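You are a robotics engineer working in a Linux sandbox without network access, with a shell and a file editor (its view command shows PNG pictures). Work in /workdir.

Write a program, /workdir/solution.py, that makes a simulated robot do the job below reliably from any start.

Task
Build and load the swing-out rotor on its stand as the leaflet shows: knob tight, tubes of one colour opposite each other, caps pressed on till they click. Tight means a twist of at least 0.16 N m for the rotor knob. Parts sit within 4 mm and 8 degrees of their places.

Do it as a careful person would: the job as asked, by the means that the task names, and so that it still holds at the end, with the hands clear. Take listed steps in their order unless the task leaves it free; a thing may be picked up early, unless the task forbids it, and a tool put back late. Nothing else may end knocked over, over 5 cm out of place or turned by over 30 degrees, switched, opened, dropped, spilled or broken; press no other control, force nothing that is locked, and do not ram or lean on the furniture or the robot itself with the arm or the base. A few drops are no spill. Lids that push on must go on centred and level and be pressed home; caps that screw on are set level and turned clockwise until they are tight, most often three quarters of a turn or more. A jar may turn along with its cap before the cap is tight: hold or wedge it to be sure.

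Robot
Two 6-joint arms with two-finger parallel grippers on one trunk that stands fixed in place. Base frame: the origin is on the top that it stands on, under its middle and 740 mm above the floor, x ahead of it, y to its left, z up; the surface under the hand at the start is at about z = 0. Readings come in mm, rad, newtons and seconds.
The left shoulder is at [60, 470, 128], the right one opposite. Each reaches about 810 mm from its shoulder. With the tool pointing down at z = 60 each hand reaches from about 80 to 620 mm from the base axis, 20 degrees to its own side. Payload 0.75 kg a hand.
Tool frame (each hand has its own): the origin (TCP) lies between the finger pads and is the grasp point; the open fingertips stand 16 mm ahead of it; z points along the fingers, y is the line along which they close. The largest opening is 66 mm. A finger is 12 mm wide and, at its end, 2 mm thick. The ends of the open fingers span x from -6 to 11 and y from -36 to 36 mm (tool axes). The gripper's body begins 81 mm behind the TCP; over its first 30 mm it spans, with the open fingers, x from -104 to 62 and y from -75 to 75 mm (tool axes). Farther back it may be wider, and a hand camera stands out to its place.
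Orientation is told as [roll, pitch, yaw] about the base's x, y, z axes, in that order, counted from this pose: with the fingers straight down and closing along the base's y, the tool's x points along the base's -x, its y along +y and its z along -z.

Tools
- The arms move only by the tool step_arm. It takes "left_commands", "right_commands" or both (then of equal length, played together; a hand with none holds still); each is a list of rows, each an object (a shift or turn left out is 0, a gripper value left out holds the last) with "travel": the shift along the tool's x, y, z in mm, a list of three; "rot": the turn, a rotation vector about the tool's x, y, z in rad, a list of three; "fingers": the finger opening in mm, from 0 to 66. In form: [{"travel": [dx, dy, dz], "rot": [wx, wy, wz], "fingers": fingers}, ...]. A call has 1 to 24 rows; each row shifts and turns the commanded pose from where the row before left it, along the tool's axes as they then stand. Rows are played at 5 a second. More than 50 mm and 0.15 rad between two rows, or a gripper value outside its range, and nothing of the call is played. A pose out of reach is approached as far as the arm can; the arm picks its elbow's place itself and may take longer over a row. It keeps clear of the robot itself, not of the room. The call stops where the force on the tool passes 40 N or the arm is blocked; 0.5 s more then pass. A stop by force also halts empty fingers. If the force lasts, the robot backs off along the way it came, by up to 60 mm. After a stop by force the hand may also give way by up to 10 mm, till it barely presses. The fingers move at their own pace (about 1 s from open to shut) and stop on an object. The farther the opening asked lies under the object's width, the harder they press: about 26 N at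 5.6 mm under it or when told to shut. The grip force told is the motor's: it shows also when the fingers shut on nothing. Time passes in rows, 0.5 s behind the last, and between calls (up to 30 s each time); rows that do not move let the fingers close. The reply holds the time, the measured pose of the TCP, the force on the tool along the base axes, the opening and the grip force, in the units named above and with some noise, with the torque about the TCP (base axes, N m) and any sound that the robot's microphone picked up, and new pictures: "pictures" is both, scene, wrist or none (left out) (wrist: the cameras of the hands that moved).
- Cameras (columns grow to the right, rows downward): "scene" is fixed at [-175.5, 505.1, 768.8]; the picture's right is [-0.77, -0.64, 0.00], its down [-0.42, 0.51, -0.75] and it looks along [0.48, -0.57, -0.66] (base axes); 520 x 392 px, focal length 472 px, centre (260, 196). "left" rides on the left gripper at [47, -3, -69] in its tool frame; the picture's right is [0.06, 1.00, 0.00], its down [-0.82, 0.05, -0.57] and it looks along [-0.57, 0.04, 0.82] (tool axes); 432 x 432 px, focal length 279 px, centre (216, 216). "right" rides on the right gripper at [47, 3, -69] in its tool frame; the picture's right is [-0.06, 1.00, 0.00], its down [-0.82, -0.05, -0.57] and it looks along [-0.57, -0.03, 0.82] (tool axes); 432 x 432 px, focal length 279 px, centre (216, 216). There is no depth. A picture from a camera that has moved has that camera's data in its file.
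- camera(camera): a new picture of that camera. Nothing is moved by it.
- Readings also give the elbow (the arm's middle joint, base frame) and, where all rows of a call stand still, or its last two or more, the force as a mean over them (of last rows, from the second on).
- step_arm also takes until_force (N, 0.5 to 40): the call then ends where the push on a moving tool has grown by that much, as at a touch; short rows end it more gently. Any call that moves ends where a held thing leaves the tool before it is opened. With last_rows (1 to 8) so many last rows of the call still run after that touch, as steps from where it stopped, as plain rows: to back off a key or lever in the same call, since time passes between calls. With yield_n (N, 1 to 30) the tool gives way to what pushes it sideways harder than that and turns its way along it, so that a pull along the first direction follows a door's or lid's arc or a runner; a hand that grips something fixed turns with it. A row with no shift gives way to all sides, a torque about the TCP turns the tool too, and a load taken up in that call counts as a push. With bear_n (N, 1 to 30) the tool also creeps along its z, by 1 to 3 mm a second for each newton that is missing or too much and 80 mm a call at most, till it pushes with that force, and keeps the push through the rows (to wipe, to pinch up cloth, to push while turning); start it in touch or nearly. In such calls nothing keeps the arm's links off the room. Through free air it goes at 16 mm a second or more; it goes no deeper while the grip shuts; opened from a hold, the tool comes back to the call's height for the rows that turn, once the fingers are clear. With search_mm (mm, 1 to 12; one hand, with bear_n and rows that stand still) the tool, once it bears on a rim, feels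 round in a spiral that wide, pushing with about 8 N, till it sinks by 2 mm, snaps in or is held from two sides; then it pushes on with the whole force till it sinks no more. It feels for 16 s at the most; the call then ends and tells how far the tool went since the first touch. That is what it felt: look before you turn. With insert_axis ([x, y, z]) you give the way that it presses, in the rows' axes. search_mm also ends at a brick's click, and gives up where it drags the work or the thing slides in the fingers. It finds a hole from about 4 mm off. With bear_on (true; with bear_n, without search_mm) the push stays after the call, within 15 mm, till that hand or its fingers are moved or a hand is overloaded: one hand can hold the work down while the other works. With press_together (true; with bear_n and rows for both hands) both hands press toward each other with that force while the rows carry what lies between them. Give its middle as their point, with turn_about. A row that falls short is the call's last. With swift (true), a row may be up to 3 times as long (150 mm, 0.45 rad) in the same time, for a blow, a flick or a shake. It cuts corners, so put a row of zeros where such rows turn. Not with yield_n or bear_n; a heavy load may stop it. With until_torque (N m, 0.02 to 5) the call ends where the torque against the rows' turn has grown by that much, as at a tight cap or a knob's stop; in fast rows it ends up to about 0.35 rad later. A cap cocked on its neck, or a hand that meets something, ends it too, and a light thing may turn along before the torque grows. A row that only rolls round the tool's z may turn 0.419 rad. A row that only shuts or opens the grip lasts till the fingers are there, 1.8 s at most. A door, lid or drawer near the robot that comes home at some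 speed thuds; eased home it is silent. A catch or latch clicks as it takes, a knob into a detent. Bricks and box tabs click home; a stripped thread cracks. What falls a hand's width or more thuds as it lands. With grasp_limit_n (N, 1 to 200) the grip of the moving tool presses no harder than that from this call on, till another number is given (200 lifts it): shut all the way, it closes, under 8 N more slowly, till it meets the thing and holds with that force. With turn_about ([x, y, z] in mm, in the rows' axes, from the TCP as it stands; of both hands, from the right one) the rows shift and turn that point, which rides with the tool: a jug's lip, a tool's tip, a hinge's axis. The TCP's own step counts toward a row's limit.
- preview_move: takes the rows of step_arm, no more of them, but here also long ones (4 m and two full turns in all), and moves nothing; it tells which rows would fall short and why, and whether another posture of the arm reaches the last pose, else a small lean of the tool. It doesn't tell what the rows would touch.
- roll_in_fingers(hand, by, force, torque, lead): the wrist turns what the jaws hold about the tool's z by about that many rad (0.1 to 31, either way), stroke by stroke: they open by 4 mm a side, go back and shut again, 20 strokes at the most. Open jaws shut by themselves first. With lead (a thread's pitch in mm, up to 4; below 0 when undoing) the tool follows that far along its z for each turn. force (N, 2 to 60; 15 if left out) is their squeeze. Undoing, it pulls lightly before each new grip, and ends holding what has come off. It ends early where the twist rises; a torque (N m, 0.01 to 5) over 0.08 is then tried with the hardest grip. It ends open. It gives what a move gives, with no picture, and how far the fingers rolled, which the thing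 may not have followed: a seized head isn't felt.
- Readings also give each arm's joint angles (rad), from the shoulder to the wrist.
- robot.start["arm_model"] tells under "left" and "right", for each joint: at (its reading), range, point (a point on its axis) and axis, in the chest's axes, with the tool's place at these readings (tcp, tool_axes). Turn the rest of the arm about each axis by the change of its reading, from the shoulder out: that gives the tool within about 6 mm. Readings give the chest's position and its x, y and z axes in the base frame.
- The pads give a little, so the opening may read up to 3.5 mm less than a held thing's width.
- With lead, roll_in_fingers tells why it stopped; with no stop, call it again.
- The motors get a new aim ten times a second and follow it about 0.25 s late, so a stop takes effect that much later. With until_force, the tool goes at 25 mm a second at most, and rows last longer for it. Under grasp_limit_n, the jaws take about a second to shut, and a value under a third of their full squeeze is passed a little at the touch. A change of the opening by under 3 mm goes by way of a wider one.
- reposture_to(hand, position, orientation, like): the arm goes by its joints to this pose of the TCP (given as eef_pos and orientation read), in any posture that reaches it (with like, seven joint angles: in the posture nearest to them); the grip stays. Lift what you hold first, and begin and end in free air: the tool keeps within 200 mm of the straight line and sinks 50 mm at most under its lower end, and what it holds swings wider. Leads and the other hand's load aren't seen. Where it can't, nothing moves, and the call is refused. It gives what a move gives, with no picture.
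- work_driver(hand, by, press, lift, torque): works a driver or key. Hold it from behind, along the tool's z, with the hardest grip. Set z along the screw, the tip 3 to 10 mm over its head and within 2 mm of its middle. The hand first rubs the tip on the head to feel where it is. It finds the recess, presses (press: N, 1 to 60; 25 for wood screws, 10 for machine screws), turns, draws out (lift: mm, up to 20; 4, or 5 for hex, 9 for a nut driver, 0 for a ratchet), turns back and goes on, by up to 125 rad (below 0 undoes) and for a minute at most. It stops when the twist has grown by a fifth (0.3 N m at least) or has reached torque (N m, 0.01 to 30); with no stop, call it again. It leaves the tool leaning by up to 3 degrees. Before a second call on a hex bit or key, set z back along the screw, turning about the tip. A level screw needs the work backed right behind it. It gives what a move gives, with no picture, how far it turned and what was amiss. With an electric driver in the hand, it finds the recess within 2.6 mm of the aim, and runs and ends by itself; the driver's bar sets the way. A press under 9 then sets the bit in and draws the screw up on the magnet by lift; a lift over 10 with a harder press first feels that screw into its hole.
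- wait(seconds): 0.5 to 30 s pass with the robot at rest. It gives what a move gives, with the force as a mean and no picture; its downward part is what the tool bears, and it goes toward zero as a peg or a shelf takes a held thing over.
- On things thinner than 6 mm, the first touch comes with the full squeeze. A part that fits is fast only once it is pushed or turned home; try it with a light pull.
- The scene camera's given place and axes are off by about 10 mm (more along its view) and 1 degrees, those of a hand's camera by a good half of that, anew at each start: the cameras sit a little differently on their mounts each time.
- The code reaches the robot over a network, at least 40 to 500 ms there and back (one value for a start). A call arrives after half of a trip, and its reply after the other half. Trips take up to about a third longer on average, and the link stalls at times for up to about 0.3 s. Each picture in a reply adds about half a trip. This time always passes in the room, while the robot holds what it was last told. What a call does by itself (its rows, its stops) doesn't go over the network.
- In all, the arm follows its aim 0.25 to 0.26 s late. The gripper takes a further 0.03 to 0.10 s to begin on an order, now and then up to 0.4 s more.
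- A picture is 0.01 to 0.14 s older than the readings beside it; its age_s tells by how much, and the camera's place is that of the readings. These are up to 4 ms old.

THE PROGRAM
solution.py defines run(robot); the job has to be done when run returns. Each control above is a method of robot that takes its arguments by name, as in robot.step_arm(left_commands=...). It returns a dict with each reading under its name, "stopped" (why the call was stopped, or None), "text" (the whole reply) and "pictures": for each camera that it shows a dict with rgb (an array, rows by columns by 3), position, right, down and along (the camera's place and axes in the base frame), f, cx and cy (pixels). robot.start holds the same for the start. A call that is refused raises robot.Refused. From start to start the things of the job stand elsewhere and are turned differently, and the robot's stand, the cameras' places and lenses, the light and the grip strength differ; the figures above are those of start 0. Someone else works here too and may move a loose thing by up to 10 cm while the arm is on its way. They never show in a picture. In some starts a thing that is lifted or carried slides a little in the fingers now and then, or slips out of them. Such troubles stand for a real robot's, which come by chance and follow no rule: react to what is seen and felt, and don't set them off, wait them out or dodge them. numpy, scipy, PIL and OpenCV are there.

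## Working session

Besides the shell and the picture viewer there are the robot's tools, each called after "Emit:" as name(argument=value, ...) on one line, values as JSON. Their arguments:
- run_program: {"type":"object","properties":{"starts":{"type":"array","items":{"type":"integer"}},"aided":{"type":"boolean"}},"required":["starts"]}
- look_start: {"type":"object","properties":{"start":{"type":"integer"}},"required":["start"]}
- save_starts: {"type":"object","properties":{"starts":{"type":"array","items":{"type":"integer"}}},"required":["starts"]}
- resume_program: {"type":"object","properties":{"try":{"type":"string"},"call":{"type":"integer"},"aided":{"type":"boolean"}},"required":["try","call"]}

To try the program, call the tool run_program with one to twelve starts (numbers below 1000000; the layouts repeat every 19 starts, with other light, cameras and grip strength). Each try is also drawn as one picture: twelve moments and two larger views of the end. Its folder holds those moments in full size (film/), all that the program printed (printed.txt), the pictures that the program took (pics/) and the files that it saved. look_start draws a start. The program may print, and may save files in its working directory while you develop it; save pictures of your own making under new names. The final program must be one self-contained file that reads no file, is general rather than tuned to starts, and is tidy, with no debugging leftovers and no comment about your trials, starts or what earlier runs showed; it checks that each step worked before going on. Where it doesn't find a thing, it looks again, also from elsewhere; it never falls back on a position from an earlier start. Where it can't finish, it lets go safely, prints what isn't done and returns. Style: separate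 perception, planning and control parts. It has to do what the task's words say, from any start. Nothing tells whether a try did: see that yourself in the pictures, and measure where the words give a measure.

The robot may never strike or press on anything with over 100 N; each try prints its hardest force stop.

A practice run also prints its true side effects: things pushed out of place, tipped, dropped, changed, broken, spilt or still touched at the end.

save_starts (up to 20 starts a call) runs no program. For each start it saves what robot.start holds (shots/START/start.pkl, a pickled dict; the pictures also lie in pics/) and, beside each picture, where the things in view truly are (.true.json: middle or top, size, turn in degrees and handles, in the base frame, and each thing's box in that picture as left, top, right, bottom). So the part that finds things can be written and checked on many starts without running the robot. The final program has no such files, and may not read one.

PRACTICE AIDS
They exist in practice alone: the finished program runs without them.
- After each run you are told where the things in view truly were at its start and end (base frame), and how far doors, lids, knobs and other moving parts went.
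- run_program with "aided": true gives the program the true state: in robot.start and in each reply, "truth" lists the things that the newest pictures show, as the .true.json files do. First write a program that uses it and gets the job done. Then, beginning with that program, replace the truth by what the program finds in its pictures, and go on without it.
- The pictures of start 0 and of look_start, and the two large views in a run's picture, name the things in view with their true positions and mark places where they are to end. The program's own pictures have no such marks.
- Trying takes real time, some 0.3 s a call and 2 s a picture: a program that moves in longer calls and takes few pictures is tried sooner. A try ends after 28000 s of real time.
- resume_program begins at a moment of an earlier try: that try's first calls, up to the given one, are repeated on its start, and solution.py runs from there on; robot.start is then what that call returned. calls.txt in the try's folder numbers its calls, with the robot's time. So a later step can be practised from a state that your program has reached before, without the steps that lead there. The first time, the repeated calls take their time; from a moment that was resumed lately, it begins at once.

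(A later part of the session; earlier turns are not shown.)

```bash
cd /workdir && cat src/45_search.py; cat runs/024_start102/printed.txt; cat dev/lib.py; cat build.sh
```

```text
# ======================================================================================
# Perception: finding the parts and the bounds of the room
# ======================================================================================

LOG, FLIPS = [], []  #dbg
RACK_FLOOR = 4.5
RACK_HOLES = np.array([(x, 0, 0) for x in (-63, -21, 21, 63)])
# The supports from which a fit is worth a closer look, will do after one, and needs none.
FAINT, CONVINCING, CERTAIN = 0.35, 0.53, 0.62


def table_grid(x_range, y_range, spacing=4.0):
    x, y = np.meshgrid(np.arange(*x_range, spacing), np.arange(*y_range, spacing), indexing="ij")
    return np.stack([x, y, np.zeros_like(x)], axis=-1)


def learn_table_colour(model, views):
    """Notes how the table looks to one camera, so that colours can be told in any light."""
    spots = table_grid((120, 400), (-450, 250), 10).reshape(-1, 3)
    samples = []
    for view in views:
        if view.model is model:
            pixels = view.project(spots)[0]
            samples.append(read_pixels(view.smooth, pixels)[view.shows(pixels)])
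    model.table_colour = np.median(np.vstack(samples), axis=0)


class Sight:
    """What a view can show beside and in front of the known things."""

    def __init__(self, view, known):
        self.view = view
        self.screens = [thing for thing in known if thing.shape in (LEAFLET, TRUNK)]
        self.range = view.open_sight * np.uint16(700)
        for thing in sorted(known, key=lambda thing: -norm(thing.middle - view.eye)):
            if thing.shape.opaque and thing not in self.screens:
                for solid in thing.shape.solids:
                    pixels, depth = view.project(apply(thing.pose, solid.corners))
                    if depth.min() > 20:
                        cv2.fillConvexPoly(self.range, cv2.convexHull(np.int32(pixels.round())), int(depth.mean()))
        for balls in view.screens:
            for pixel, depth, radius in zip(*view.project(balls.centres), balls.radii):
                if depth > radius + 20:
                    centre = pixel.round().astype(int).tolist()
                    cv2.circle(self.range, centre, round(view.focal * radius / depth), 0, -1)

    def rows(self, points):
        """Which of these points lie in or near the picture, with nothing large before them."""
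        view = self.view
        pixels, depth = view.project(points)
        framed = np.abs(pixels - view.centre).max(axis=1) < 1.1 * view.centre[0]
        rows = np.flatnonzero(framed & (depth > 40) & (depth < 700))
        for screen in self.screens:
            rows = rows[~screen.hides(points[rows], view.eye)]
        return rows

    def shows(self, pixels, depth):
        return depth < read_pixels(self.range, pixels)


def colour_share(points, colour, sights):
    """For each row of points, the share of their sightings that have the colour."""
    agreeing, seen = np.zeros(len(points)), np.zeros(len(points))
    for sight in sights:
        rows = sight.rows(points.mean(axis=1))
        pixels, depth = sight.view.project(points[rows])
        shown = sight.shows(pixels, depth)
        agreeing[rows] += np.mean(shown & sight.view.has_colour(pixels, colour), axis=1)
        seen[rows] += np.mean(shown, axis=1)
    return agreeing / (seen + 0.2)


def edge_score(shape, poses, sights):
    """For each of many poses, how well the edges in the views follow a rough outline."""
    turns_freely = shape is not ROTOR
    eye = [230, 0, shape.height / 2 + 300 * round(poses[:, 2, 2].mean())] if turns_freely else 1000 * UP
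    edges = shape.outline(np.array(eye))
    edges = edges[::1 + len(edges) // 70]
    total, seen = np.zeros(len(poses)), np.zeros(len(poses))
    for sight in sights:
        view, rows = sight.view, sight.rows(apply(poses, [[0, 0, shape.height / 2]])[:, 0])
        facing = poses[rows]
        if turns_freely:
            toward = np.einsum("ni,nij->nj", view.eye - facing[:, :3, 3], facing[:, :3, :3])
            facing = facing @ turn("z", np.arctan2(toward[:, 1], toward[:, 0]))
        pixels, depth = view.project(apply(facing, edges[:, :3]))
        along = unit(view.project(apply(facing, edges[:, :3] + edges[:, 3:]))[0] - pixels) @ [1, -1j]
        sharp, blurred = (read_pixels(field, pixels) @ [0.01, 0.01j] for field in view.edge_fields)
        shown = sight.shows(pixels, depth)
        total[rows] -= np.mean(shown * np.real(np.where(depth > 190, sharp, blurred) * along**2), axis=1)
        seen[rows] += np.mean(shown, axis=1)
    return total / (seen + 0.5)


def resting_poses(shape, posture):
    """The ways in which a part can rest with its middle over the origin."""
    if posture == "lying":
        return np.concatenate([turn("z", np.arange(0, 360, 10) * DEG) @ pose for pose in shape.lying_poses])
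    spins = turn("z", np.arange(0, 90, 5 if shape is ROTOR else 90) * DEG)
    if posture == "inverted":
        return spins @ shift(z=shape.height) @ turn("y", math.pi)
    return spins @ shift(z=RACK_FLOOR if shape in TUBES else 0)


def ranked_variants(part, variants, views, others):
    """Several poses of a part, those first whose outline the views bear out best."""
    screens = [in_the_way(part, others, view) for view in views]

    def merit(pose):
        matches = [match_outline(part.shape, pose, view, own, 0) for view, own in zip(views, screens)]
        return sum(match.hits - 0.4 * len(match.points) for match in matches)

    return sorted(variants, key=merit, reverse=True)


def best_variant(part, variants, views, others):
    return ranked_variants(part, variants, views, others)[0]


def fit_resting(part, views, others, slack=6.0, level=0.5):
    """Fits a part that is not held; level is the doubt about the table's height."""
    lying = part.posture == "lying"
    wobble = 0.04 if part.shape in TUBES else 0.02 if lying else 0
    spread = [10, 10, level, wobble, wobble, 0.2 if lying or part.shape.period else 0]
    if part.perched:
        spread = [4, 4, 3, 0.07, 0.07, 0.1]
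    return fit_part(part, views, others, spread, shift(*part.middle), slack)


def pin_evidence(part, views, others):
    """How much the views speak for a bucket's pins being where its pose puts them."""
    total = 0.0
    for view in views:
        points, pixels, normals = visible_outline(BUCKET, part.pose, view, in_the_way(part, others, view))
        on_pins = norm(apply(inverse(part.pose), points)[:, :2]) > 20
        if on_pins.any():
            total += np.sum(edge_offsets(view, pixels[on_pins], normals[on_pins], 1.0, boldness=1.0)[1] - 0.35)
    return total


def fit_leaning(tube, rack, views, others, level):
    """Fits a tube whose lid has been found, and which leans in the nearest hole of the rack."""
    holes = apply(rack.pose, RACK_HOLES + RACK.height * UP)
    axis = unit(tube.top - holes[norm(holes - tube.top).argmin()])
    guess = swung(tube.pose, tube.top, np.cross(tube.pose[:3, 2], axis))
    return fit_resting(Part(tube.shape, guess), views, others, 3, level)


def fit_with_spin(part, views, others, level):
    """Fits a part that is not held, and searches for its spin or lean where that shows only faintly."""
    shape, fit = part.shape, fit_resting(part, views, others, level=level)
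    racks = [thing for thing in others if thing.shape is RACK and thing.distance(part.foot) < 5]
    if shape in TUBES and part.posture == "upright" and racks:
        rival = fit_leaning(Part(shape, fit.pose), racks[0], views, others, level)
        return rival if rival.support > fit.support + 0.06 else fit
    if shape not in (BUCKET, STAND) or fit.support < FAINT:
        return fit
    spins = fit.pose @ turn("z", wrap(np.arange(60) / 60, 1) * shape.period)
    if shape is BUCKET:
        merits = [pin_evidence(Part(shape, pose), views, others) + 2 * pose[:, 0] @ fit.pose[:, 0] for pose in spins]
        spun = spins[np.argmax(merits)]
    else:
        spun = best_variant(part, spins, views, others)
    return fit_resting(Part(shape, spun), views, others, 1.5, level)


def bore_evidence(part, views, others):
    """How much the views speak for a dark bore in an adapter's top; below 0 they show a plain face."""
    points = apply(part.pose, np.vstack([ring(radius, part.shape.height, 8) for radius in (3, 12.5)])[:, :3])
    total = 0.0
    for view in views:
        pixels = view.project(points)[0]
        hidden = any(screen.hides(points, view.eye).any() for screen in in_the_way(part, others, view))
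        if unit(view.eye - part.top) @ part.pose[:3, 2] > 0.25 and view.shows(pixels).all() and not hidden:
            bore, rim = np.median(read_pixels(view.smooth, pixels)[:, 1].reshape(2, -1), axis=1) + 1
            total += 35 * np.clip(math.log(rim / bore) - 0.15, -0.15, 0.15)
    return total


def rim_evidence(part, views, others):
    """How much the views speak for a cap's teal rim being where its pose puts it."""
    rim = np.vstack([ring(21.5, height, 16) for height in (0.5, 3, 5.5)])[:, :3]
    return sum(colour_votes(part, rim, "teal", views, others))


END_EVIDENCE = {ADAPTER: bore_evidence, BUCKET: pin_evidence, CAP: rim_evidence}


def fit_either_way(part, views, others, level=0.5):
    """Fits a part that is not held, and turns it end for end if the views clearly ask for that."""
    shape = part.shape

    def merit(fit):
        if shape in END_EVIDENCE:
            return END_EVIDENCE[shape](Part(shape, fit.pose), views, others)
        return fit.evidence * (fit.support - 0.5)

    def turned(fit):
        return fit_with_spin(Part(shape, fit.pose @ shape.end_for_end), views, others, level)

    fit = fit_with_spin(part, views, others, level)
    if fit.support > FAINT and (shape in END_EVIDENCE or shape is KNOB and (part.posture == "lying" or part.perched)):
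        rival = turned(fit)
        if merit(rival) > merit(fit):
            fit = max(fit, turned(rival), key=merit)
        FLIPS.append((shape.name, merit(fit) - merit(rival)))  #dbg
        if merit(rival) > merit(fit) + 3.5:
            return rival
    return fit


@dataclass
class Sighting:
    """A part that may be there."""

    part: Part
    support: float  # by its outline alone
    merit: float  # by its outline and its colour


def confirm(shape, guess, views, known, level):
    """Takes a roughly found part to its exact pose."""
    views = views_of(Part(shape, guess), views)
    fit = fit_either_way(Part(shape, guess), views, known, level)
    if FAINT < fit.support < CERTAIN + 0.06:
        retries = [fit_resting(Part(shape, shift(*aside) @ fit.pose), views, known, 3, level)
                   for aside in ring(4, 0, 5)[:, :3]]
        fit = max(fit, *retries, key=lambda fit: fit.support)
    part = Part(shape, fit.pose)
    merit = fit.support * colour_agreement(part, views, known) * fit.evidence / (fit.evidence + 30)
    return Sighting(part, fit.support * min(0.7 + fit.evidence / 120, 1), merit)


def unoccupied(shape, points, known):
    """Whether the known things leave room for the middle of a part at each of these points."""
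    gaps = [thing.distance(points) for thing in known if not (shape in TUBES and thing.shape is RACK)]
    return np.min(gaps, axis=0) > 0.8 * min(shape.radius, shape.height / 2, 20) - 3


def pose_scores(shape, poses, sights, most):
    """Scores by colour and edges for those of the poses that match best in colour, and 0 for the others."""
    share = colour_share(apply(poses, shape.colour_points), shape.colour, sights)
    likely = np.argsort(-share)[:min(np.sum(share > 0.35), most)]
    scores = np.zeros(len(poses))
    for rows in np.array_split(likely, 1 + len(likely) // 1500) if len(likely) else ():
        scores[rows] = share[rows] * edge_score(shape, poses[rows], sights)
    return scores


def resting_guesses(shape, posture, spots, sights, known):
    """Poses in which a part may rest on the table, with their scores."""
    rests = resting_poses(shape, posture)
    core = apply(rests[0], [[0, 0, shape.height / 2]])
    spots = spots[unoccupied(shape, spots + core, known)]
    if shape in TUBES and posture == "lying":
        lids = apply(rests, [np.mean(shape.colour_points, axis=0)])[:, 0]
        rests, core = shift(*-lids[:, :2].T) @ rests, lids[:1] * UP
    if len(rests) > 1:
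        spots = spots[colour_share(spots[:, None] + core, shape.colour, sights) > 0.5]
    guesses = []
    for rest in rests:
        poses = shift(*spots.T) @ rest
        scores = pose_scores(shape, poses, sights, 16000 // len(rests))
        guesses.append((poses[scores > 0], scores[scores > 0]))
    return tuple(map(np.concatenate, zip(*guesses)))


def peaks(shape, poses, scores, most):
    """The best scoring poses that lie apart from each other."""
    middles, scores = apply(poses, [[0, 0, shape.height / 2]])[:, 0], scores.copy()
    found = []
    while len(found) < most and scores.max(initial=0) > 0.08:
        found.append(scores.argmax())
        scores[norm(middles - middles[found[-1]]) < 1.5 * shape.radius] = 0
    return found


def tumbled_guesses(shape, spots, sights, known):
    """Poses in which a part may lean on or lie over other things, with their scores."""
    chance = np.random.default_rng(len(sights))
    cloud = spots[chance.integers(len(spots), size=300000)] + np.outer(chance.uniform(4, 160, 300000), UP)
    gaps = np.min([thing.distance(cloud) for thing in known], axis=0)
    cloud = cloud[(gaps > 3) & (gaps < 1.7 * shape.height + shape.radius)]
    weights = colour_share(cloud[:, None], shape.colour, sights) ** 8 + 1e-9
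    poses = shift(*chance.choice(cloud, 40000, p=weights / weights.sum()).T)
    poses[:, :3, :3] = Rotation.from_quat(chance.normal(size=(len(poses), 4))).as_matrix()
    poses = poses @ shift(*-chance.choice(shape.colour_points, len(poses)).T)
    middle = shift(z=shape.height / 2)

    def scores_of(poses, most):
        return pose_scores(shape, poses, sights, most) * unoccupied(shape, (poses @ middle)[:, :3, 3], known)

    def climb(family, scores):
        for spread in (6, 4, 2.5, 1.5):
            steps = chance.normal(0, spread, (400, 6)) / np.repeat([1, 0.6 * max(shape.height, 2 * shape.radius)], 3)
            steps[:8] = 0
            parents = itertools.cycle(family[np.argsort(-scores)[:8]] @ middle)
            family = np.array([nudge(parent, step) for parent, step in zip(parents, steps)]) @ inverse(middle)
            scores = scores_of(family, 300)
        return family[scores.argmax()], scores.max()

    scores, middles = scores_of(poses, 5000), (poses @ middle)[:, :3, 3]
    guesses = [climb(poses, scores * (norm(middles - middles[index]) < 25))
               for index in peaks(shape, poses, 2 * scores, 6)]
    return np.array([pose for pose, _ in guesses]).reshape(-1, 4, 4), np.array([score for _, score in guesses])


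def search(shape, posture, spots, views, known, most, level=0.5):
    """Looks for parts of one kind over spots of the table; returns the sightings, the best first."""
    sights = [Sight(view, known) for view in views]
    if posture == "tumbled":
        poses, scores = tumbled_guesses(shape, spots, sights, known)
    else:
        poses, scores = resting_guesses(shape, posture, spots, sights, known)
    sightings = [confirm(shape, poses[index], views, known, level) for index in peaks(shape, poses, scores, most)]
    LOG.extend((shape.name, posture, *s.part.middle.round().astype(int).tolist(), round(scores[i], 2), round(s.merit, 2), round(s.support, 2), round(lean(s.part.pose) / DEG)) for s, i in zip(sightings, peaks(shape, poses, scores, most)))  #dbg
    sightings.sort(key=lambda sighting: -sighting.merit)
    return [sighting for sighting in sightings if sighting.support > FAINT]


def find_leaflet(stand, landmarks, views):
    """The leaflet leans behind the stand and carries most of the landmarks."""
    printed = landmarks[(landmarks[:, 0] > stand.foot[0] + 60) & (np.abs(landmarks[:, 1] - stand.foot[1]) < 250)]
    guess = shift(np.median(printed @ LEAFLET_SLANT[:3, 0]) / LEAFLET_SLANT[0, 0], stand.foot[1])
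    fits = [fit_part(Part(LEAFLET, guess @ shift(y=aside)), views, [], [5, 30, 0, 0, 0, 0.05], slack=12)
            for aside in (-36, -18, 0, 18, 36)]
    return Part(LEAFLET, max(fits, key=lambda fit: fit.support).pose)


def find_walls(leaflet, views):
    """The walls behind the leaflet and to its right begin where the table's colour ends."""
    walls = []
    for heading, span in ((0, (-420, -230)), (-90, (-300, 60))):
        frame = leaflet.pose @ turn("z", heading * DEG)
        strips = table_grid((0, 800), span, 4)[:, ::4]
        share = colour_share(apply(frame, strips), "table", [Sight(view, [leaflet]) for view in views])
        walls.append(Part(WALL, frame @ shift(strips[np.argmax(np.cumsum(share - 0.35)), 0, 0])))
    return walls


def find_rack(tubes, views):
    """The rack, from the tubes that stand in it."""
    feet = np.array([tube.foot for tube in tubes]) * [1, 1, 0]
    poses = np.array([shift(*feet[0]) @ turn("z", angle * DEG) @ shift(*-hole)
                      for angle in range(0, 180, 2) for hole in RACK_HOLES])
    misses = np.array([cdist(feet, holes).min(axis=1).max() for holes in apply(poses, RACK_HOLES)])
    rack = Part(RACK, poses[misses.argmin()])
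    views = views_of(rack, views)
    rack.pose = best_variant(rack, poses[misses < misses.min() + 2], views, tubes)
    rack.pose = fit_resting(rack, views, tubes).pose
    return rack


Trouble: the collar is not where it was
Trouble: the knob slipped out of the fingers
Trouble: the knob is not where it was
Trouble: the fingers did not get round the knob
Trouble: the knob is not where it was
Trouble: the knob is not where it was
Trouble: the knob did not stay where it was put
Trouble: the bucket slipped out of the fingers
The rotor is built and loaded.
import sys,glob,pickle,time,os
os.chdir('/workdir');sys.path[:0]=['dev','.','exp']
from log import readlog;from mont import mont
for f in sorted(glob.glob('src/*.py')): exec(compile(open(f).read(),f,'exec'))
np.set_printoptions(suppress=True,linewidth=200,precision=2)
def survey(st,cal=True):
    L=readlog(f'00[78]_start{st}');start=L[0][2]
    M={s:ArmModel(start,s) for s in SIDES}
    V=[View(M[s],e[2]) for e in L[1:] for s in e[2]['pictures']]
    T={}
    for e in L:
        for t in e[2].get('truth') or []: T[(t['name'],tuple(t['centre']))]=t
    f=f'exp/c{st}.pkl';P=None
    if cal and os.path.exists(f):
        E,J,P=pickle.load(open(f,'rb'))
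        for s in SIDES:M[s].set_errors(E[s])
        for v,j in zip(V,J):v.jitter=j;v.place()
    elif cal:
        lm=Landmarks(V);calibrate(list(M.values()),V,[lm],(20,10,5,3,2,1,1,.7,.5,.5,.5));P=lm.sure_points();pickle.dump(({s:M[s].errors for s in SIDES},[v.jitter for v in V],P),open(f,'wb'))
    for m in M.values(): learn_table_colour(m,V)
    return M,V,P,list(T.values())
NAME={'rotor':ROTOR,'brass collar':COLLAR,'rotor knob':KNOB,'rotor bucket':BUCKET,'tube adapter':ADAPTER,'red sample tube':TUBES[1],'blue sample tube':TUBES[0],'bucket cap':CAP}
def true_parts(T): return [Part(NAME[t['name']],shift(*t['centre'][:2],t['foot_top_z'][0])@turn('z',t['yaw']*DEG)) for t in T if t['tilt']<10]
def crop(v,parts,others=(),c=None,half=None,size=240,gam=.7,rot=False):
    p=parts[0];uv,d=v.project(p.middle if c is None else np.array(c,float));h=(half or p.size*1.15)*v.focal/d;k=size/2/h
    A=np.array([[k,0,size/2-k*uv[0]],[0,k,size/2-k*uv[1]]])
    im=cv2.warpAffine(v.rgb,A,(size,size),flags=cv2.INTER_CUBIC);im=(255*(im/255.)**gam).astype(np.uint8)
    for p,col in zip(parts,[(255,0,0),(0,255,0),(255,0,255),(0,255,255)]*9):
        for q in visible_outline(p.shape,p.pose,v,in_the_way(p,others,v))[1]: cv2.circle(im,tuple(np.round((A@np.r_[q,1])*16).astype(int).tolist()),12,col,-1,cv2.LINE_AA,4)
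    return im[::-1,::-1].copy()
def full(v,parts,others=(),k=1.5,gam=.7):
    im=cv2.resize(v.rgb,None,fx=k,fy=k,interpolation=cv2.INTER_CUBIC);im=(255*(im/255.)**gam).astype(np.uint8)
    for p,col in zip(parts,[(255,0,0),(0,255,0),(255,0,255),(0,255,255)]*9):
        for q in visible_outline(p.shape,p.pose,v,in_the_way(p,others,v))[1]: cv2.circle(im,tuple(np.round(((q+.5)*k-.5)*16).astype(int).tolist()),12,col,-1,cv2.LINE_AA,4)
    return im[::-1,::-1].copy()
def show(ims,cols,f='v/m.jpg'): mont(ims,f,cols,1)
SH={s.name:s for s in (STAND,ROTOR,COLLAR,KNOB,BUCKET,ADAPTER,CAP,RACK,LEAFLET,WALL,TRUNK)+TUBES}
class Fake:
    def __init__(s,st): s.start=pickle.load(open(f'shots/{st}/start.pkl','rb'))
def world(st):
    E,J,K=pickle.load(open(f'exp/k{st}.pkl','rb'));r=Fake(st);A=[Arm(r,s) for s in SIDES]
    for a in A: a.model.set_errors(E[a.side])
    return A,[Part(SH[n],p) for n,p in K]+[Part(TRUNK,np.eye(4))]
U6=np.array([1,1,1,1/DEG,1/DEG,1/DEG])
def note(*a): print(*a)
def snap(*a): pass
def state(run,n=None,L=None):
    L=L or readlog(run);f=open(glob.glob(f'runs/{run}')[0]+'/state.pkl','rb');S={}
    try:
        while n is None or S.get('n')!=n: S.update(pickle.load(f))
    except EOFError: pass
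    S['start']=L[0][2];s=open('dev/shim.py').read();exec(s[s.index('def _restore'):s.index('_T0=_time')],globals())
    class R: start=dict(L[S['n']][2])
    j=_restore(R(),S);j.L=L;j.n=S['n'];return j
def views_at(j,*calls): return [View(a.model,j.L[c][2]) for c in calls for a in j.arms if a.side in j.L[c][2]['pictures']]
import re
def events(run,what,kind='held'):
    """(call, k) of each such note while a part matching `what` is handled"""
    cur='';out=[];k=0
    for l in open(f'runs/{run}/printed.txt'):
        m=re.match(r'\[(\d+) \d+s\] +(\S+) (.*)',l)
        if not m: continue
        if m.group(2)=='TAKE': cur=m.group(3);k=0
        elif m.group(2)==kind and re.match(what,cur): out.append((int(m.group(1)),k));k+=1
    return out
def hitcrop(v,p,others,size=380,c=None,half=None):
    uv,d=v.project(p.middle if c is None else np.array(c,float));h=min((half or p.size*1.15)*v.focal/d,216);uv=np.clip(uv,h,432-h);k=size/2/h
    A=np.array([[k,0,size/2-k*uv[0]],[0,k,size/2-k*uv[1]]]);im=cv2.warpAffine(v.rgb,A,(size,size),flags=cv2.INTER_CUBIC);im=(255*(im/255.)**.7).astype(np.uint8)
    pts,px,nr=visible_outline(p.shape,p.pose,v,in_the_way(p,others,v))
    if len(pts):
        sc=v.focal/np.median(norm(pts-v.eye));o,cl=edge_offsets(v,px,nr,1.5+.5*sc);g=cl*np.exp(-(o/(.9+.3*sc))**2)
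        for q,w in zip(px,g): cv2.circle(im,tuple(np.round((A@np.r_[q,1])*16).astype(int).tolist()),22,(0,255,0) if w>.6 else (255,255,0) if w>.3 else (255,0,255),-1,cv2.LINE_AA,4)
    return im[::-1,::-1].copy()
def views_between(j,lo,hi):
    V=[]
    for e in j.L[lo:hi+1]:
        if e[2]['pictures']:
            for a in j.arms: a._read(e[2])
            for a in j.arms:
                if a.side in e[2]['pictures']: v=View(a.model,e[2]);v.screens=[j.planner.partner(a).balls];V.append(v)
    return V
def plog(k=0.3): print(*[str(e).replace('np.float64','') for e in LOG if e[7]>k],sep='\n');LOG.clear()
#!/bin/bash
cd /workdir
if [ "$1" = final ]; then cat src/*.py | grep -v '#dbg$' > solution.py; else cat src/*.py $1 dev/shim.py > solution.py; fi
python -m py_compile solution.py && wc -l solution.py
```

```bash
cd /workdir && grep -l "TAKE knob.*lean \(6\|7\|8\|9\|10\|11\)[0-9] " runs/*/printed.txt; for f in $(grep -l "TAKE knob.*lean \(6\|7\|8\|9\|10\|11\)[0-9] " runs/*/printed.txt); do echo == $f; ls $(dirname $f); grep -A3 "TAKE knob" $f | cut -c1-200; done | head -150; cat dev/shim.py; cat dev/drops.py
```

```text
runs/019_start64/printed.txt
runs/020_start68/printed.txt
runs/020_start70/printed.txt
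runs/021_start75/printed.txt
runs/021_start78/printed.txt
runs/023_start98/printed.txt
== runs/019_start64/printed.txt
calls.txt
film
film.png
log.pkl
pics
printed.txt
s0083_take_ada.jpg
s0092_held_ada.jpg
s0103_take_buc.jpg
s0111_held_buc.jpg
s0114_held_buc.jpg
s0125_take_kno.jpg
s0215_take_col.jpg
s0224_held_col.jpg
s0235_take_rot.jpg
s0244_held_rot.jpg
s0251_held_rot.jpg
s0256_done_rot.jpg
s0260_take_col.jpg
s0349_take_col.jpg
s0359_held_col.jpg
s0366_held_col.jpg
s0371_done_col.jpg
s0376_take_kno.jpg
s0384_held_kno.jpg
s0469_done_kno.jpg
s0473_take_kno.jpg
s0481_held_kno.jpg
s0487_held_kno.jpg
s0524_done_kno.jpg
s0529_take_buc.jpg
s0538_held_buc.jpg
s0541_held_buc.jpg
s0553_take_buc.jpg
s0562_held_buc.jpg
s0569_held_buc.jpg
s0574_done_buc.jpg
s0579_take_buc.jpg
s0669_done_buc.jpg
s0673_take_buc.jpg
s0681_held_buc.jpg
s0693_take_buc.jpg
s0702_held_buc.jpg
s0709_held_buc.jpg
s0714_done_buc.jpg
s0718_take_buc.jpg
s0726_held_buc.jpg
s0736_held_buc.jpg
s0741_done_buc.jpg
s0745_take_buc.jpg
s0834_done_buc.jpg
s0838_take_buc.jpg
s0930_done_buc.jpg
s0938_done_buc.jpg
s0944_done_buc.jpg
s0950_done_buc.jpg
s0956_done_buc.jpg
s0963_done_buc.jpg
s0967_take_buc.jpg
s0976_held_buc.jpg
s0979_held_buc.jpg
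s0992_held_buc.jpg
s0998_done_buc.jpg
s1003_take_ada.jpg
s1011_held_ada.jpg
s1021_held_ada.jpg
s1026_done_ada.jpg
s1031_take_ada.jpg
s1040_held_ada.jpg
s1047_held_ada.jpg
s1053_done_ada.jpg
s1058_take_ada.jpg
s1145_done_ada.jpg
s1149_take_ada.jpg
s1158_held_ada.jpg
s1169_take_ada.jpg
s1251_take_ada.jpg
s1332_take_ada.jpg
s1414_take_ada.jpg
s1424_held_ada.jpg
s1431_held_ada.jpg
s1436_done_ada.jpg
s1440_take_ada.jpg
s1522_take_ada.jpg
s1603_take_ada.jpg
s1685_take_ada.jpg
solution.py
state.pkl
[121 402s] TAKE knob (398.8 25.3 13.0) lean 0 right tilt 10 cost 1.47 to (510.0 -452.0 0.0)
[125 406s]  refit (-0.5 -0.2 0.0 -0.0 -0.0 -0.0) 0.85 45
[125 407s]  others []
[128 409s]  at grasp (0.1 0.5 1.8 0.0 -0.1 -0.1)
--
[371 924s] TAKE knob (602.1 -431.9 17.3) lean 66 right tilt 40 cost 3.27 to (446.0 -436.0 0.0)
[376 936s]  refit (1.4 -2.3 -0.0 0.1 0.1 -2.1) 0.64 44
[376 938s]  others []
[379 942s]  at grasp (1.5 -2.4 0.3 0.1 -0.3 -0.4)
--
[469 1112s] TAKE knob (455.4 -439.7 13.0) lean 0 right tilt 0 cost 1.54 to (338.8 -89.0 125.7)
[473 1124s]  refit (0.2 -0.4 0.1 0.0 -0.0 -0.0) 0.86 43
[473 1133s]  others []
[476 1138s]  at grasp (-0.6 -1.1 -0.5 0.0 0.4 -0.1)
== runs/020_start68/printed.txt
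calls.txt
film
film.png
log.pkl
pics
printed.txt
s0083_take_buc.jpg
s0091_held_buc.jpg
s0102_take_buc.jpg
s0110_held_buc.jpg
s0121_take_rot.jpg
s0129_held_rot.jpg
s0139_held_rot.jpg
s0144_done_rot.jpg
s0149_take_col.jpg
s0157_held_col.jpg
s0164_held_col.jpg
s0169_done_col.jpg
s0173_take_kno.jpg
s0260_done_kno.jpg
s0264_take_kno.jpg
s0273_held_kno.jpg
s0286_take_kno.jpg
s0367_take_kno.jpg
s0376_held_kno.jpg
s0461_done_kno.jpg
s0469_done_kno.jpg
s0475_done_kno.jpg
s0479_take_kno.jpg
s0568_take_kno.jpg
s0576_held_kno.jpg
s0582_held_kno.jpg
s0672_take_kno.jpg
s0760_take_kno.jpg
s0841_take_kno.jpg
s0922_take_buc.jpg
s0931_held_buc.jpg
s0938_held_buc.jpg
s0943_done_buc.jpg
s0947_take_buc.jpg
s1034_done_buc.jpg
s1039_take_buc.jpg
s1047_held_buc.jpg
s1059_take_buc.jpg
s1145_done_buc.jpg
s1149_take_buc.jpg


# ---- development shim ----
import pickle as _pk, time as _time, traceback as _tb, zlib as _z
class _Rec:
    def __init__(s,r):
        s._r=r;s.start=r.start;s.Refused=r.Refused;s.f=open('log.pkl','wb');s.n=0;s._dump('start',{},r.start)
    def _dump(s,name,kw,o):
        o=dict(o);P={}
        for k,p in (o.get('pictures') or {}).items():
            p=dict(p);p['rgb']=cv2.imencode('.webp',np.ascontiguousarray(p['rgb']),[cv2.IMWRITE_WEBP_QUALITY,101])[1];P[k]=p
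        o['pictures']=P;_pk.dump((name,kw,o),s.f);s.f.flush()
    def __getattr__(s,name):
        def call(**kw):
            _checkpoint(s.n)
            try: o=getattr(s._r,name)(**kw)
            except s.Refused as e:
                print('  !! refused',name,e);raise
            s.n+=1;s._dump(name,kw,o);s.last=o
            ex=[l[:260] for l in o['text'].split('\n') if not l.startswith(('left_','right_','clock','chest','left joints','right joints','hardest','stops so'))]
            if ex: print('  !!',s.n,name,ex)
            return o
        return call
def note(*a):
    print(f'[{_REC.n} {_time.time()-_T0:.0f}s]',*[' '.join(f'{y:.1f}' for y in x.ravel()).join('()') if isinstance(x,np.ndarray) else f'{x:.2f}' if isinstance(x,float) else str(x).replace('np.float64','') for x in a])
U6=np.array([1,1,1,1/DEG,1/DEG,1/DEG])
def snap(tag,views,shape,pose,others,size=256):
    if not views: return
    p=Part(shape,pose);R=[];others=[o for o in others if o.shape is not shape or norm(o.middle-p.middle)>15]
    for v in views:
        uv,d=v.project(p.middle);h=min(max(p.size*1.2,45)*v.focal/max(d,20),216);uv=np.clip(uv,h,432-h);k=size/2/h
        A=np.array([[k,0,size/2-k*uv[0]],[0,k,size/2-k*uv[1]]])
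        im=cv2.warpAffine(v.rgb,A,(size,size),flags=cv2.INTER_CUBIC);im=(255*(im/255.)**.7).astype(np.uint8)
        for q in visible_outline(shape,pose,v,in_the_way(p,others,v))[1]: cv2.circle(im,tuple(np.round((A@np.r_[q,1])*16).astype(int).tolist()),12,(255,0,255),-1,cv2.LINE_AA,4)
        im=im[::-1,::-1,::-1].copy();cv2.putText(im,f'{_REC.n} {tag}',(2,size-4),0,.45,(0,255,255),1,cv2.LINE_AA);R.append(im)
    cv2.imwrite(f's{_REC.n:04}_{tag}_{shape.name[:3]}.jpg',np.vstack(R))
_JOB=None;_CK=open('state.pkl','wb');_floor=[None]
_init=Job.__init__
def _init2(s,r):
    global _JOB
    _init(s,r);_JOB=s
Job.__init__=_init2
def _checkpoint(n):
    j=_JOB
    if j is None or j.scene.stand is None: return
    ix=lambda p:j.scene.things.index(p) if p in j.scene.things else None
    S=dict(n=n,things=[(p.shape.name,p.pose,ix(p.seat),{k:v for k,v in vars(p).items() if k not in('shape','pose','seat')}) for p in j.scene.things],
      arms=[dict(errors=a.model.errors,told=a.model.told_mount,colour=a.model.table_colour,terms=a.lags.terms,doubt=a.lags.doubt,load=ix(a.load),v={k:getattr(a,k) for k in('way','hold','command','command_known','relabel')}) for a in j.arms])
    if _floor[0] is not j.scene.floor: _floor[0]=j.scene.floor;S['floor']=j.scene.floor.astype(np.int16)
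    _pk.dump(S,_CK);_CK.flush()
def _restore(robot,S):
    robot.n=S['n']
    robot.start.setdefault('arm_model',S['start']['arm_model'])
    st=robot.start;robot.start=S['start'];j=Job(robot);robot.start=st
    SH={s.name:s for s in list(globals().values())+list(TUBES) if isinstance(s,Shape)}
    SH["neighbour's patch"]=Shape('np',1,3000,80,[Block((-1000,440,0),(1000,1000,80))],[],'grey',[],opaque=False)
    j.scene.things[:]=[Part(SH[t[0]],t[1]) for t in S['things']]
    for p,t in zip(j.scene.things,S['things']): p.seat=None if t[2] is None else j.scene.things[t[2]];vars(p).update(t[3])
    j.scene.stand=j.scene.all_of(STAND)[0];j.scene.floor=S['floor']*1.
    for a,d in zip(j.arms,S['arms']):
        a.model.set_errors(d['errors']);a.model.table_colour=d['colour'];a.lags.terms=d['terms'];a.lags.doubt=d['doubt'];a.load=None if d['load'] is None else j.scene.things[d['load']];vars(a).update(d['v']);a._read(st)
    return j
_T0=_time.time()
Job.MOST_TROUBLES=6
np.set_printoptions(suppress=True,linewidth=200)
_run=run
def run(robot):
    global _REC
    _REC=_Rec(robot)
    try: _run(_REC)
    except BaseException as e: print('CRASH',' < '.join(f'{f.name}:{f.lineno}' for f in _tb.extract_tb(e.__traceback__)[::-1]),repr(e))
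    print('real',round(_time.time()-_T0),'cpu',round(_time.process_time()),'MB',__import__('resource').getrusage(0).ru_maxrss//1024)
    print(' '*2600)

# ---- deliberate drops (development only) ----
_NAME={'rotor':ROTOR,'brass collar':COLLAR,'rotor knob':KNOB,'rotor bucket':BUCKET,'tube adapter':ADAPTER,'red sample tube':TUBES[1],'blue sample tube':TUBES[0],'bucket cap':CAP}
_D=dict(rng=None,left=None,truth={},noway=0,dropped=[])
DROP_P=0.22
_grasp=Hands.grasp
def _grasp2(s,way):
    _D['left']=None;_grasp(s,way)
    if _D['rng'] is None: _D['rng']=np.random.default_rng(int(way.arm.robot.start['pictures']['scene']['rgb'].sum()))
    if way.part.seat is None and _D['rng'].random()<DROP_P and way.part.posture=='upright': _D['left']=int(_D['rng'].integers(2,28))
Hands.grasp=_grasp2
_step=Arm._step
def _step2(s,rows,**o):
    cut=None
    if s.load and s.load.seat is None and _D['left'] is not None:
        k=_D['left'];_D['left']-=len(rows)
        if k<len(rows):
            cut=s.joints-s.command;rows=[dict(r) for r in rows[:k+3]];rows[k]['fingers']=min(s.opening+9,66.);rows=(rows+[s.STILL]*3)[:24];_D['left']=None;note('NB drop',s.load.shape.name)
    try: _step(s,rows,**o)
    finally:
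        if cut is not None: s.reply=dict(s.reply,stopped='drop');s.command=s.joints-cut;s.command_known=False
        if s.reply['pictures']:
            for t in s.reply.get('truth') or []: _D['truth'][(t['name'],*np.round(np.array(t['centre'])/6))]=t
Arm._step=_step2
_stock=Job.take_stock
def _stock2(s):
    _D['truth']={};_stock(s);T=[t for t in _D['truth'].values() if t['name'] in _NAME];out=[]
    for t in T:
        P=[p for p in s.scene.all_of(_NAME[t['name']]) if norm(p.middle-t['centre'])<13]
        bad=not P or abs(lean(P[0].pose)/DEG-t['tilt'])>12 and t['name']!='brass collar'
        if bad or t['tilt']>8: out.append(('MISS ' if bad else 'ok ')+f"{_NAME[t['name']].name[:3]}{[int(x) for x in t['centre']]}t{t['tilt']}".replace(' ',''))
    out+=[f'PHANTOM {p.shape.name} {p.middle.round()}' for p in s.scene.loose() if T and p.shape is not CAP and not any(norm(p.middle-t['centre'])<13 for t in T)]
    for o in out: note('NB',o)
Job.take_stock=_stock2
_next=Job.next_transfer
def _next2(s):
    try: return _next(s)
    except NoWay as e: print('GIVE UP',e);return None
Job.next_transfer=_next2
_work=Job.work
def _work2(s): s.MOST_TROUBLES=16;s.MOST_STEPS=100;_work(s)
Job.work=_work2
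```

```bash
cd /workdir && ls runs/024_start102/pics | wc -l; ls runs/024_start102/pics | sed -n 1,12p; sed -n 470,490p runs/024_start102/calls.txt | cut -c1-200; cat runs/024_start102/pics/479*json | head -60; df -h . | tail -1
```

```text
1164
000_left.json
000_left.png
000_right.json
000_right.png
000_scene.json
000_scene.png
009_left.json
009_left.png
012_left.json
012_left.png
014_left.json
014_left.png
470 1079.1 s step_arm
471 1080.0 s step_arm
472 1082.4 s step_arm
473 1084.0 s step_arm
474 1084.9 s step_arm
475 1087.7 s step_arm
476 1088.5 s step_arm
477 1091.5 s step_arm
478 1092.3 s step_arm
479 1094.5 s step_arm
480 1095.4 s step_arm
481 1101.0 s step_arm
482 1101.9 s step_arm
483 1102.7 s step_arm
484 1105.5 s step_arm
485 1106.4 s step_arm
486 1109.5 s step_arm
487 1110.4 s step_arm
488 1112.5 s step_arm
489 1113.4 s step_arm
490 1115.2 s step_arm
{"position": [232.0, 69.1, 179.8], "right": [-0.136, -0.9906, 0.0154], "down": [-0.5474, 0.088, 0.8323], "along": [-0.8258, 0.1047, -0.5542], "f": 279.4, "cx": 216.0, "cy": 216.0, "age_s": 0.12}/dev/vda        252G   15G   67G  19% /
```

```bash
cd /workdir && for r in 020_start68 020_start70 021_start75 021_start78 023_start98; do echo == $r; grep -A2 "TAKE knob" runs/$r/printed.txt | grep -v "^--" | grep -v "others \[\]" | cut -c1-140; done
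```

```text
== 020_start68
[169 393s] TAKE knob (158.0 61.9 13.4) lean 0 right tilt 0 cost 1.32 to (392.4 -137.7 125.9)
[173 397s]  refit (-0.3 -0.6 0.0 -0.0 -0.0 -0.0) 0.80 45
[260 541s] TAKE knob (106.9 -9.8 14.9) lean 180 left tilt 140 cost 5.88 to (140.5 164.4 19.0)
[264 552s]  refit (-0.5 -0.3 0.0 0.0 0.0 0.0) 0.77 45
[281 590s] TAKE knob (154.4 172.8 18.8) lean 90 left tilt 90 cost 1.36 to (55.0 212.1 19.0)
[286 597s]  refit (-2.8 8.9 0.4 0.0 -0.1 0.2) 0.39 49
[286 597s]  others [('knob', (0.45), 92)]
[363 718s] TAKE knob (149.2 189.5 19.2) lean 89 left tilt 110 cost 2.11 to (86.1 -129.0 19.0)
[367 728s]  refit (-0.4 -1.5 0.1 0.8 -3.0 1.3) 0.79 42
[475 1031s] TAKE knob (85.5 -161.7 14.0) lean 0 right tilt 0 cost 1.20 to (392.5 -137.2 125.8)
[479 1042s]  refit (1.0 0.1 -0.1 0.0 0.0 0.0) 0.50 44
[479 1047s]  others [('knob', (0.5), 44)]
[563 1141s] TAKE knob (84.7 -162.3 13.8) lean 0 right tilt 0 cost 1.20 to (392.4 -137.2 125.9)
[568 1149s]  refit (-0.1 0.1 -0.0 0.0 0.0 0.0) 0.54 44
[668 1259s] TAKE knob (392.3 -137.4 139.9) lean 0 right tilt 0 cost 1.25 to (392.3 -137.4 125.9)
[672 1265s]  refit (2.1 -4.6 -0.9 2.3 -0.6 -0.0) 0.60 44
[756 1351s] TAKE knob (394.5 -142.6 138.9) lean 2 right tilt 0 cost 1.36 to (392.5 -137.4 125.9)
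[760 1358s]  refit (-1.6 4.2 -1.5 3.0 0.0 0.0) 0.41 45
[760 1362s]  others [('cap', (0.43), 79)]
[837 1452s] TAKE knob (392.7 -139.0 137.4) lean 5 right tilt 0 cost 2.63 to (392.3 -137.3 125.9)
[841 1459s]  refit (-1.8 1.4 -0.2 4.3 2.4 0.5) 0.41 44
== 020_start70
[98 294s] TAKE knob (288.6 -197.7 13.5) lean 0 right tilt 0 cost 1.14 to (210.0 -200.0 0.0)
[99 296s] SURPRISE left 8.77 False False
[104 299s]  refit (0.1 -0.0 -0.0 0.0 -0.0 0.0) 0.79 43
[259 514s] TAKE knob (221.4 -181.3 18.0) lean 63 right tilt 40 cost 3.24 to (62.0 -220.0 0.0)
[263 519s]  refit (-0.5 0.0 -0.0 -0.0 -0.0 -2.0) 0.82 45
[279 540s] TAKE knob (62.0 -222.1 13.8) lean 0 right tilt 0 cost 1.20 to (397.4 -190.3 125.7)
[283 544s]  refit (-1.3 -0.2 -0.0 0.0 -0.0 0.0) 0.56 44
[370 652s] TAKE knob (55.2 -221.7 13.6) lean 0 right tilt 0 cost 1.20 to (397.5 -190.6 125.4)
[374 660s]  refit (6.8 -3.6 -0.0 -0.0 0.0 -0.0) 0.23 44
[374 670s]  others [('knob', (0.23), 44)]
[451 766s] TAKE knob (-1.4 -242.5 13.5) lean 0 right tilt 0 cost 1.22 to (397.6 -190.5 125.4)
[456 775s]  refit (-0.9 0.5 0.0 0.0 -0.0 0.0) 0.68 44
== 021_start75
[337 882s] TAKE knob (136.2 164.9 12.9) lean 0 left tilt 10 cost 1.59 to (126.0 88.0 0.0)
[341 893s]  refit (0.1 -0.2 0.0 -0.0 0.0 -0.0) 0.83 36
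[430 1078s] TAKE knob (163.5 54.3 14.8) lean 180 left tilt 140 cost 5.67 to (418.4 222.5 19.0)
[435 1089s]  refit (0.6 -0.3 0.1 0.0 0.0 0.0) 0.85 43
[542 1331s] TAKE knob (354.8 227.7 17.4) lean 63 left tilt 30 cost 2.77 to (126.0 88.0 0.0)
[546 1345s]  refit (-0.0 -0.3 0.0 -0.0 -0.0 -0.2) 0.82 46
[561 1371s] TAKE knob (125.7 87.9 13.7) lean 0 right tilt 0 cost 1.54 to (348.2 -88.6 125.5)
[565 1378s]  refit (0.2 0.0 -0.0 0.0 0.0 0.0) 0.72 43
== 021_start78
[122 519s] TAKE knob (468.0 -126.8 13.0) lean 0 right tilt 0 cost 1.23 to (130.0 -36.0 0.0)
[126 525s]  refit (-0.4 0.1 0.0 -0.0 -0.0 0.0) 0.82 44
[330 916s] TAKE knob (129.6 -34.5 13.0) lean 0 right tilt 0 cost 1.21 to (394.3 -89.2 126.3)
[334 921s]  refit (-0.4 -0.4 0.1 0.0 -0.0 -0.0) 0.91 45
[421 1059s] TAKE knob (161.2 -36.7 13.5) lean 0 right tilt 0 cost 1.36 to (394.5 -89.4 126.0)
[425 1068s]  refit (-0.5 -0.5 0.0 -0.0 0.0 0.0) 0.92 44
[604 1426s] TAKE knob (146.7 -136.8 15.4) lean 180 right tilt 140 cost 4.99 to (48.0 -208.0 19.0)
[605 1445s] no way; parking the other arm
[610 1453s]  refit (-0.1 -0.3 0.1 -0.0 0.0 -0.0) 0.90 44
[827 2401s] TAKE knob (123.3 -208.8 18.6) lean 89 right tilt 90 cost 1.52 to (71.9 -241.9 19.0)
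[831 2420s]  refit (-0.2 -0.6 -0.0 -0.6 -0.2 -0.4) 0.67 48
[847 2454s] TAKE knob (63.1 -232.0 18.8) lean 87 right tilt 50 cost 4.13 to (150.0 -200.0 0.0)
[852 2465s]  refit (-0.3 -0.4 -0.1 0.7 0.7 -0.3) 0.76 48
[868 2492s] TAKE knob (149.2 -198.6 13.8) lean 0 right tilt 0 cost 1.24 to (394.5 -89.4 126.0)
[872 2498s]  refit (-0.2 0.2 0.0 -0.0 -0.0 0.0) 0.60 45
== 023_start98
[260 549s] TAKE knob (171.0 -178.5 13.5) lean 0 right tilt 0 cost 1.20 to (396.2 -143.0 126.3)
[264 554s]  refit (-0.0 0.8 0.1 -0.0 0.0 -0.0) 0.88 44
[501 1181s] TAKE knob (462.9 -214.2 14.2) lean 180 right tilt 130 cost 6.21 to (167.0 -187.9 19.0)
[505 1188s]  refit (-0.4 1.3 0.2 -0.0 -0.0 -0.0) 0.62 42
[621 1465s] TAKE knob (200.1 -249.6 19.3) lean 91 right tilt 90 cost 1.33 to (62.4 -201.5 19.0)
[626 1481s]  refit (-0.8 0.6 -0.1 -0.2 -0.1 1.4) 0.57 42
[642 1512s] TAKE knob (65.8 -188.5 19.3) lean 90 right tilt 50 cost 4.06 to (66.0 -188.0 0.0)
[646 1519s]  refit (-0.5 0.1 -0.1 0.6 -0.2 -0.4) 0.74 48
[662 1537s] TAKE knob (68.2 -188.0 14.2) lean 0 right tilt 0 cost 1.22 to (396.5 -143.7 125.9)
[666 1541s]  refit (-0.1 0.2 0.1 -0.0 0.0 0.0) 0.91 45
```

```bash
cd /workdir && cat src/30_views.py; cat dev/log.py
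```

```text
# ======================================================================================
# Perception: pictures
# ======================================================================================

class ArmModel:
    """Where an arm and its camera truly are, given its joint readings."""

    # Spread of the joint offsets, the shoulder's pose and the camera's mount.
    SPREAD = np.r_[0.01, 0.01, 0.01, 0.04, 0.04, 0.05,
                   1.5, 1.5, 1.0, 0.007, 0.007, 0.0001,
                   5.0, 5.0, 8.0, 0.012, 0.012, 0.012]

    def __init__(self, start, side):
        self.side = side
        self.readings = Readings(start, side)
        camera = start["pictures"][side]
        axes = Rotation.from_matrix(np.column_stack([camera["right"], camera["down"], camera["along"]]))
        self.told_mount = inverse(self.readings.tool(start)) @ make_pose(axes.as_matrix(), camera["position"])
        self.set_errors(np.zeros(len(self.SPREAD)))
        self.table_colour = np.ones(3)

    def with_errors(self, errors):
        chain = Chain(nudge(self.readings.chain.shoulder, errors[6:12]), errors[:6])
        return chain, nudge(self.told_mount, errors[12:])

    def set_errors(self, errors):
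        self.errors = errors
        self.chain, self.mount = self.with_errors(errors)

    def camera_slopes(self, joints):
        """How the camera's pose changes with each error, for a stack of postures."""
        cameras = self.chain.tool(joints) @ self.mount
        slopes = []
        for step in np.diag(self.SPREAD * 1e-3):
            chain, mount = self.with_errors(self.errors + step)
            moved = chain.tool(joints) @ mount
            spin = Rotation.from_matrix(moved[:, :3, :3] @ cameras[:, :3, :3].transpose(0, 2, 1))
            slopes.append(np.c_[(moved - cameras)[:, :3, 3], spin.as_rotvec()] / step.sum())
        return np.stack(slopes, axis=-1)


# Colours by their brightness, warmth and redness, each as a log ratio to the table's colour.
COLOURS = {
    "table": lambda light, warm, red: (light > -0.9) & (np.abs(warm) < 0.1),
    "milky": lambda light, warm, red: (light > -0.6) & (warm > 0.04) & (warm < 0.18),
    "grey": lambda light, warm, red: (light > -0.6) & (warm > 0.14) & (warm < 0.4),
    "dark": lambda light, warm, red: (light < -0.7) & (np.abs(warm) < 0.4),
    "black": lambda light, warm, red: (light < np.where(warm > 0.15, 0.0, -0.7)) & (np.abs(warm) < 0.4),
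    "yellow": lambda light, warm, red: (warm > 0.45) & (red < 0.5),
    "red": lambda light, warm, red: red > 0.6,
    "teal": lambda light, warm, red: (red < -0.08) & (warm > red - 0.04),
    "blue": lambda light, warm, red: warm < -0.3,
}


def finger_corners(opening):
    """The corners of both fingers in tool axes."""
    sections = [(16, -1, 8, 0, 2), (0, -7, 12, 0, 9), (-20, -16, 19, 1, 17),
                (-48, -28, 28, 3, 24), (-62, -28, 28, 3, 24)]
    finger = np.array([(x, opening / 2 + y, z) for z, *sizes in sections for x in sizes[:2] for y in sizes[2:]])
    return finger, finger * [1, -1, 1]


def read_pixels(image, pixels):
    column = np.clip(pixels[..., 0] + 0.5, 0, image.shape[1] - 1).astype(int)
    row = np.clip(pixels[..., 1] + 0.5, 0, image.shape[0] - 1).astype(int)
    return image[row, column]


class View:
    """One picture of a hand camera, with the posture that it was taken in."""

    JITTER = np.array([0.15, 0.15, 0.15, 0.0005, 0.0005, 0.0005])

    def __init__(self, model, reply):
        picture = reply["pictures"][model.side]
        self.model = model
        self.rgb = np.ascontiguousarray(picture["rgb"], dtype=np.uint8)
        self.smooth = cv2.GaussianBlur(self.rgb.astype(np.float32), (0, 0), 0.6)
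        self.grain = 1.0 + 1.5 * np.percentile(norm(np.diff(self.smooth[:200], axis=1)), 40)
        self.focal = picture["f"]
        self.centre = np.array([picture["cx"], picture["cy"]]) - 0.5
        self.joints = model.readings.joints(reply)
        self.opening = reply[model.side + "_gripper_width"]
        self.jitter = np.zeros(6)
        self.screens = []  # things that blocked the sight at that moment only
        self.place()

    def place(self):
        """Brings the camera's pose up to date with the arm model."""
        self.camera = nudge(self.model.chain.tool(self.joints) @ self.model.mount, self.jitter)
        self.tool = self.camera @ inverse(self.model.mount)
        self.eye = self.camera[:3, 3]
        self.open_sight = np.zeros(self.rgb.shape[:2], np.uint8)
        self.open_sight[3:-3, 3:-3] = 1
        for corners in finger_corners(self.opening):
            hull = cv2.convexHull(np.round(self.project(apply(self.tool, corners))[0]).astype(np.int32))
            cv2.fillConvexPoly(self.open_sight, hull, 0)
            cv2.polylines(self.open_sight, [hull], True, 0, 9)

    @cached_property
    def edge_fields(self):
        """Each pixel's edge direction, sharp and blurred, as cosine and sine of the doubled angle in per cent."""
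        fields = []
        for blur in (0.9, 2.2):
            image = cv2.GaussianBlur(self.smooth, (0, 0), blur)
            slope = (cv2.Sobel(image, -1, 1, 0) + 1j * cv2.Sobel(image, -1, 0, 1)) * (0.5 + blur) / 8
            doubled = np.sum(slope**2, axis=-1)
            strength = np.abs(doubled).astype(np.float32)
            rivals = cv2.GaussianBlur(strength, (0, 0), 2 * blur)
            doubled *= 100 / (strength + 0.2 * rivals + self.grain**2)
            fields.append(np.dstack([doubled.real, doubled.imag]).round().astype(np.int8))
        return fields

    def has_colour(self, pixels, colour):
        red, green, blue = np.moveaxis(np.log(read_pixels(self.smooth, pixels) / self.model.table_colour + 0.05), -1, 0)
        return COLOURS[colour](green, red - blue, red - green)

    def project(self, points):
        """Pixels and depths of points."""
        local = (points - self.eye) @ self.camera[:3, :3]
        depth = local[..., 2]
        return local[..., :2] / np.maximum(depth, 1.0)[..., None] * self.focal + self.centre, depth

    def shows(self, pixels):
        return read_pixels(self.open_sight, pixels) > 0

    def rays(self, pixels):
        flat = (np.asarray(pixels, float) - self.centre) / self.focal
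        return unit(np.concatenate([flat, np.ones_like(flat[..., :1])], axis=-1) @ self.camera[:3, :3].T)

    def pixel_slopes(self, points):
        """How each point's pixel moves with the point (n x 2 x 3)."""
        axes = self.camera[:3, :3].T
        local = (points - self.eye) @ axes.T
        depth = np.maximum(local[:, 2], 1.0)[:, None, None]
        return self.focal / depth * (axes[:2] - local[:, :2, None] / depth * axes[2])


def nudge_slopes(point_slopes, levers):
    """Turns slopes by a point's place into slopes by the nudge of the body that carries it."""
    levers = levers.reshape(levers.shape[:1] + (1,) * (point_slopes.ndim - 2) + (3,))
    return np.concatenate([point_slopes, np.cross(levers, point_slopes)], axis=-1)


import pickle,cv2,glob
def readlog(run):
    f=open(glob.glob(f'/workdir/runs/{run}')[0]+'/log.pkl','rb');L=[]
    while True:
        try: e=pickle.load(f)
        except Exception: break
        for p in e[2]['pictures'].values(): p['rgb']=cv2.imdecode(p['rgb'],1)
        if 'refused' not in e[2]: L.append(e)
    return L
```

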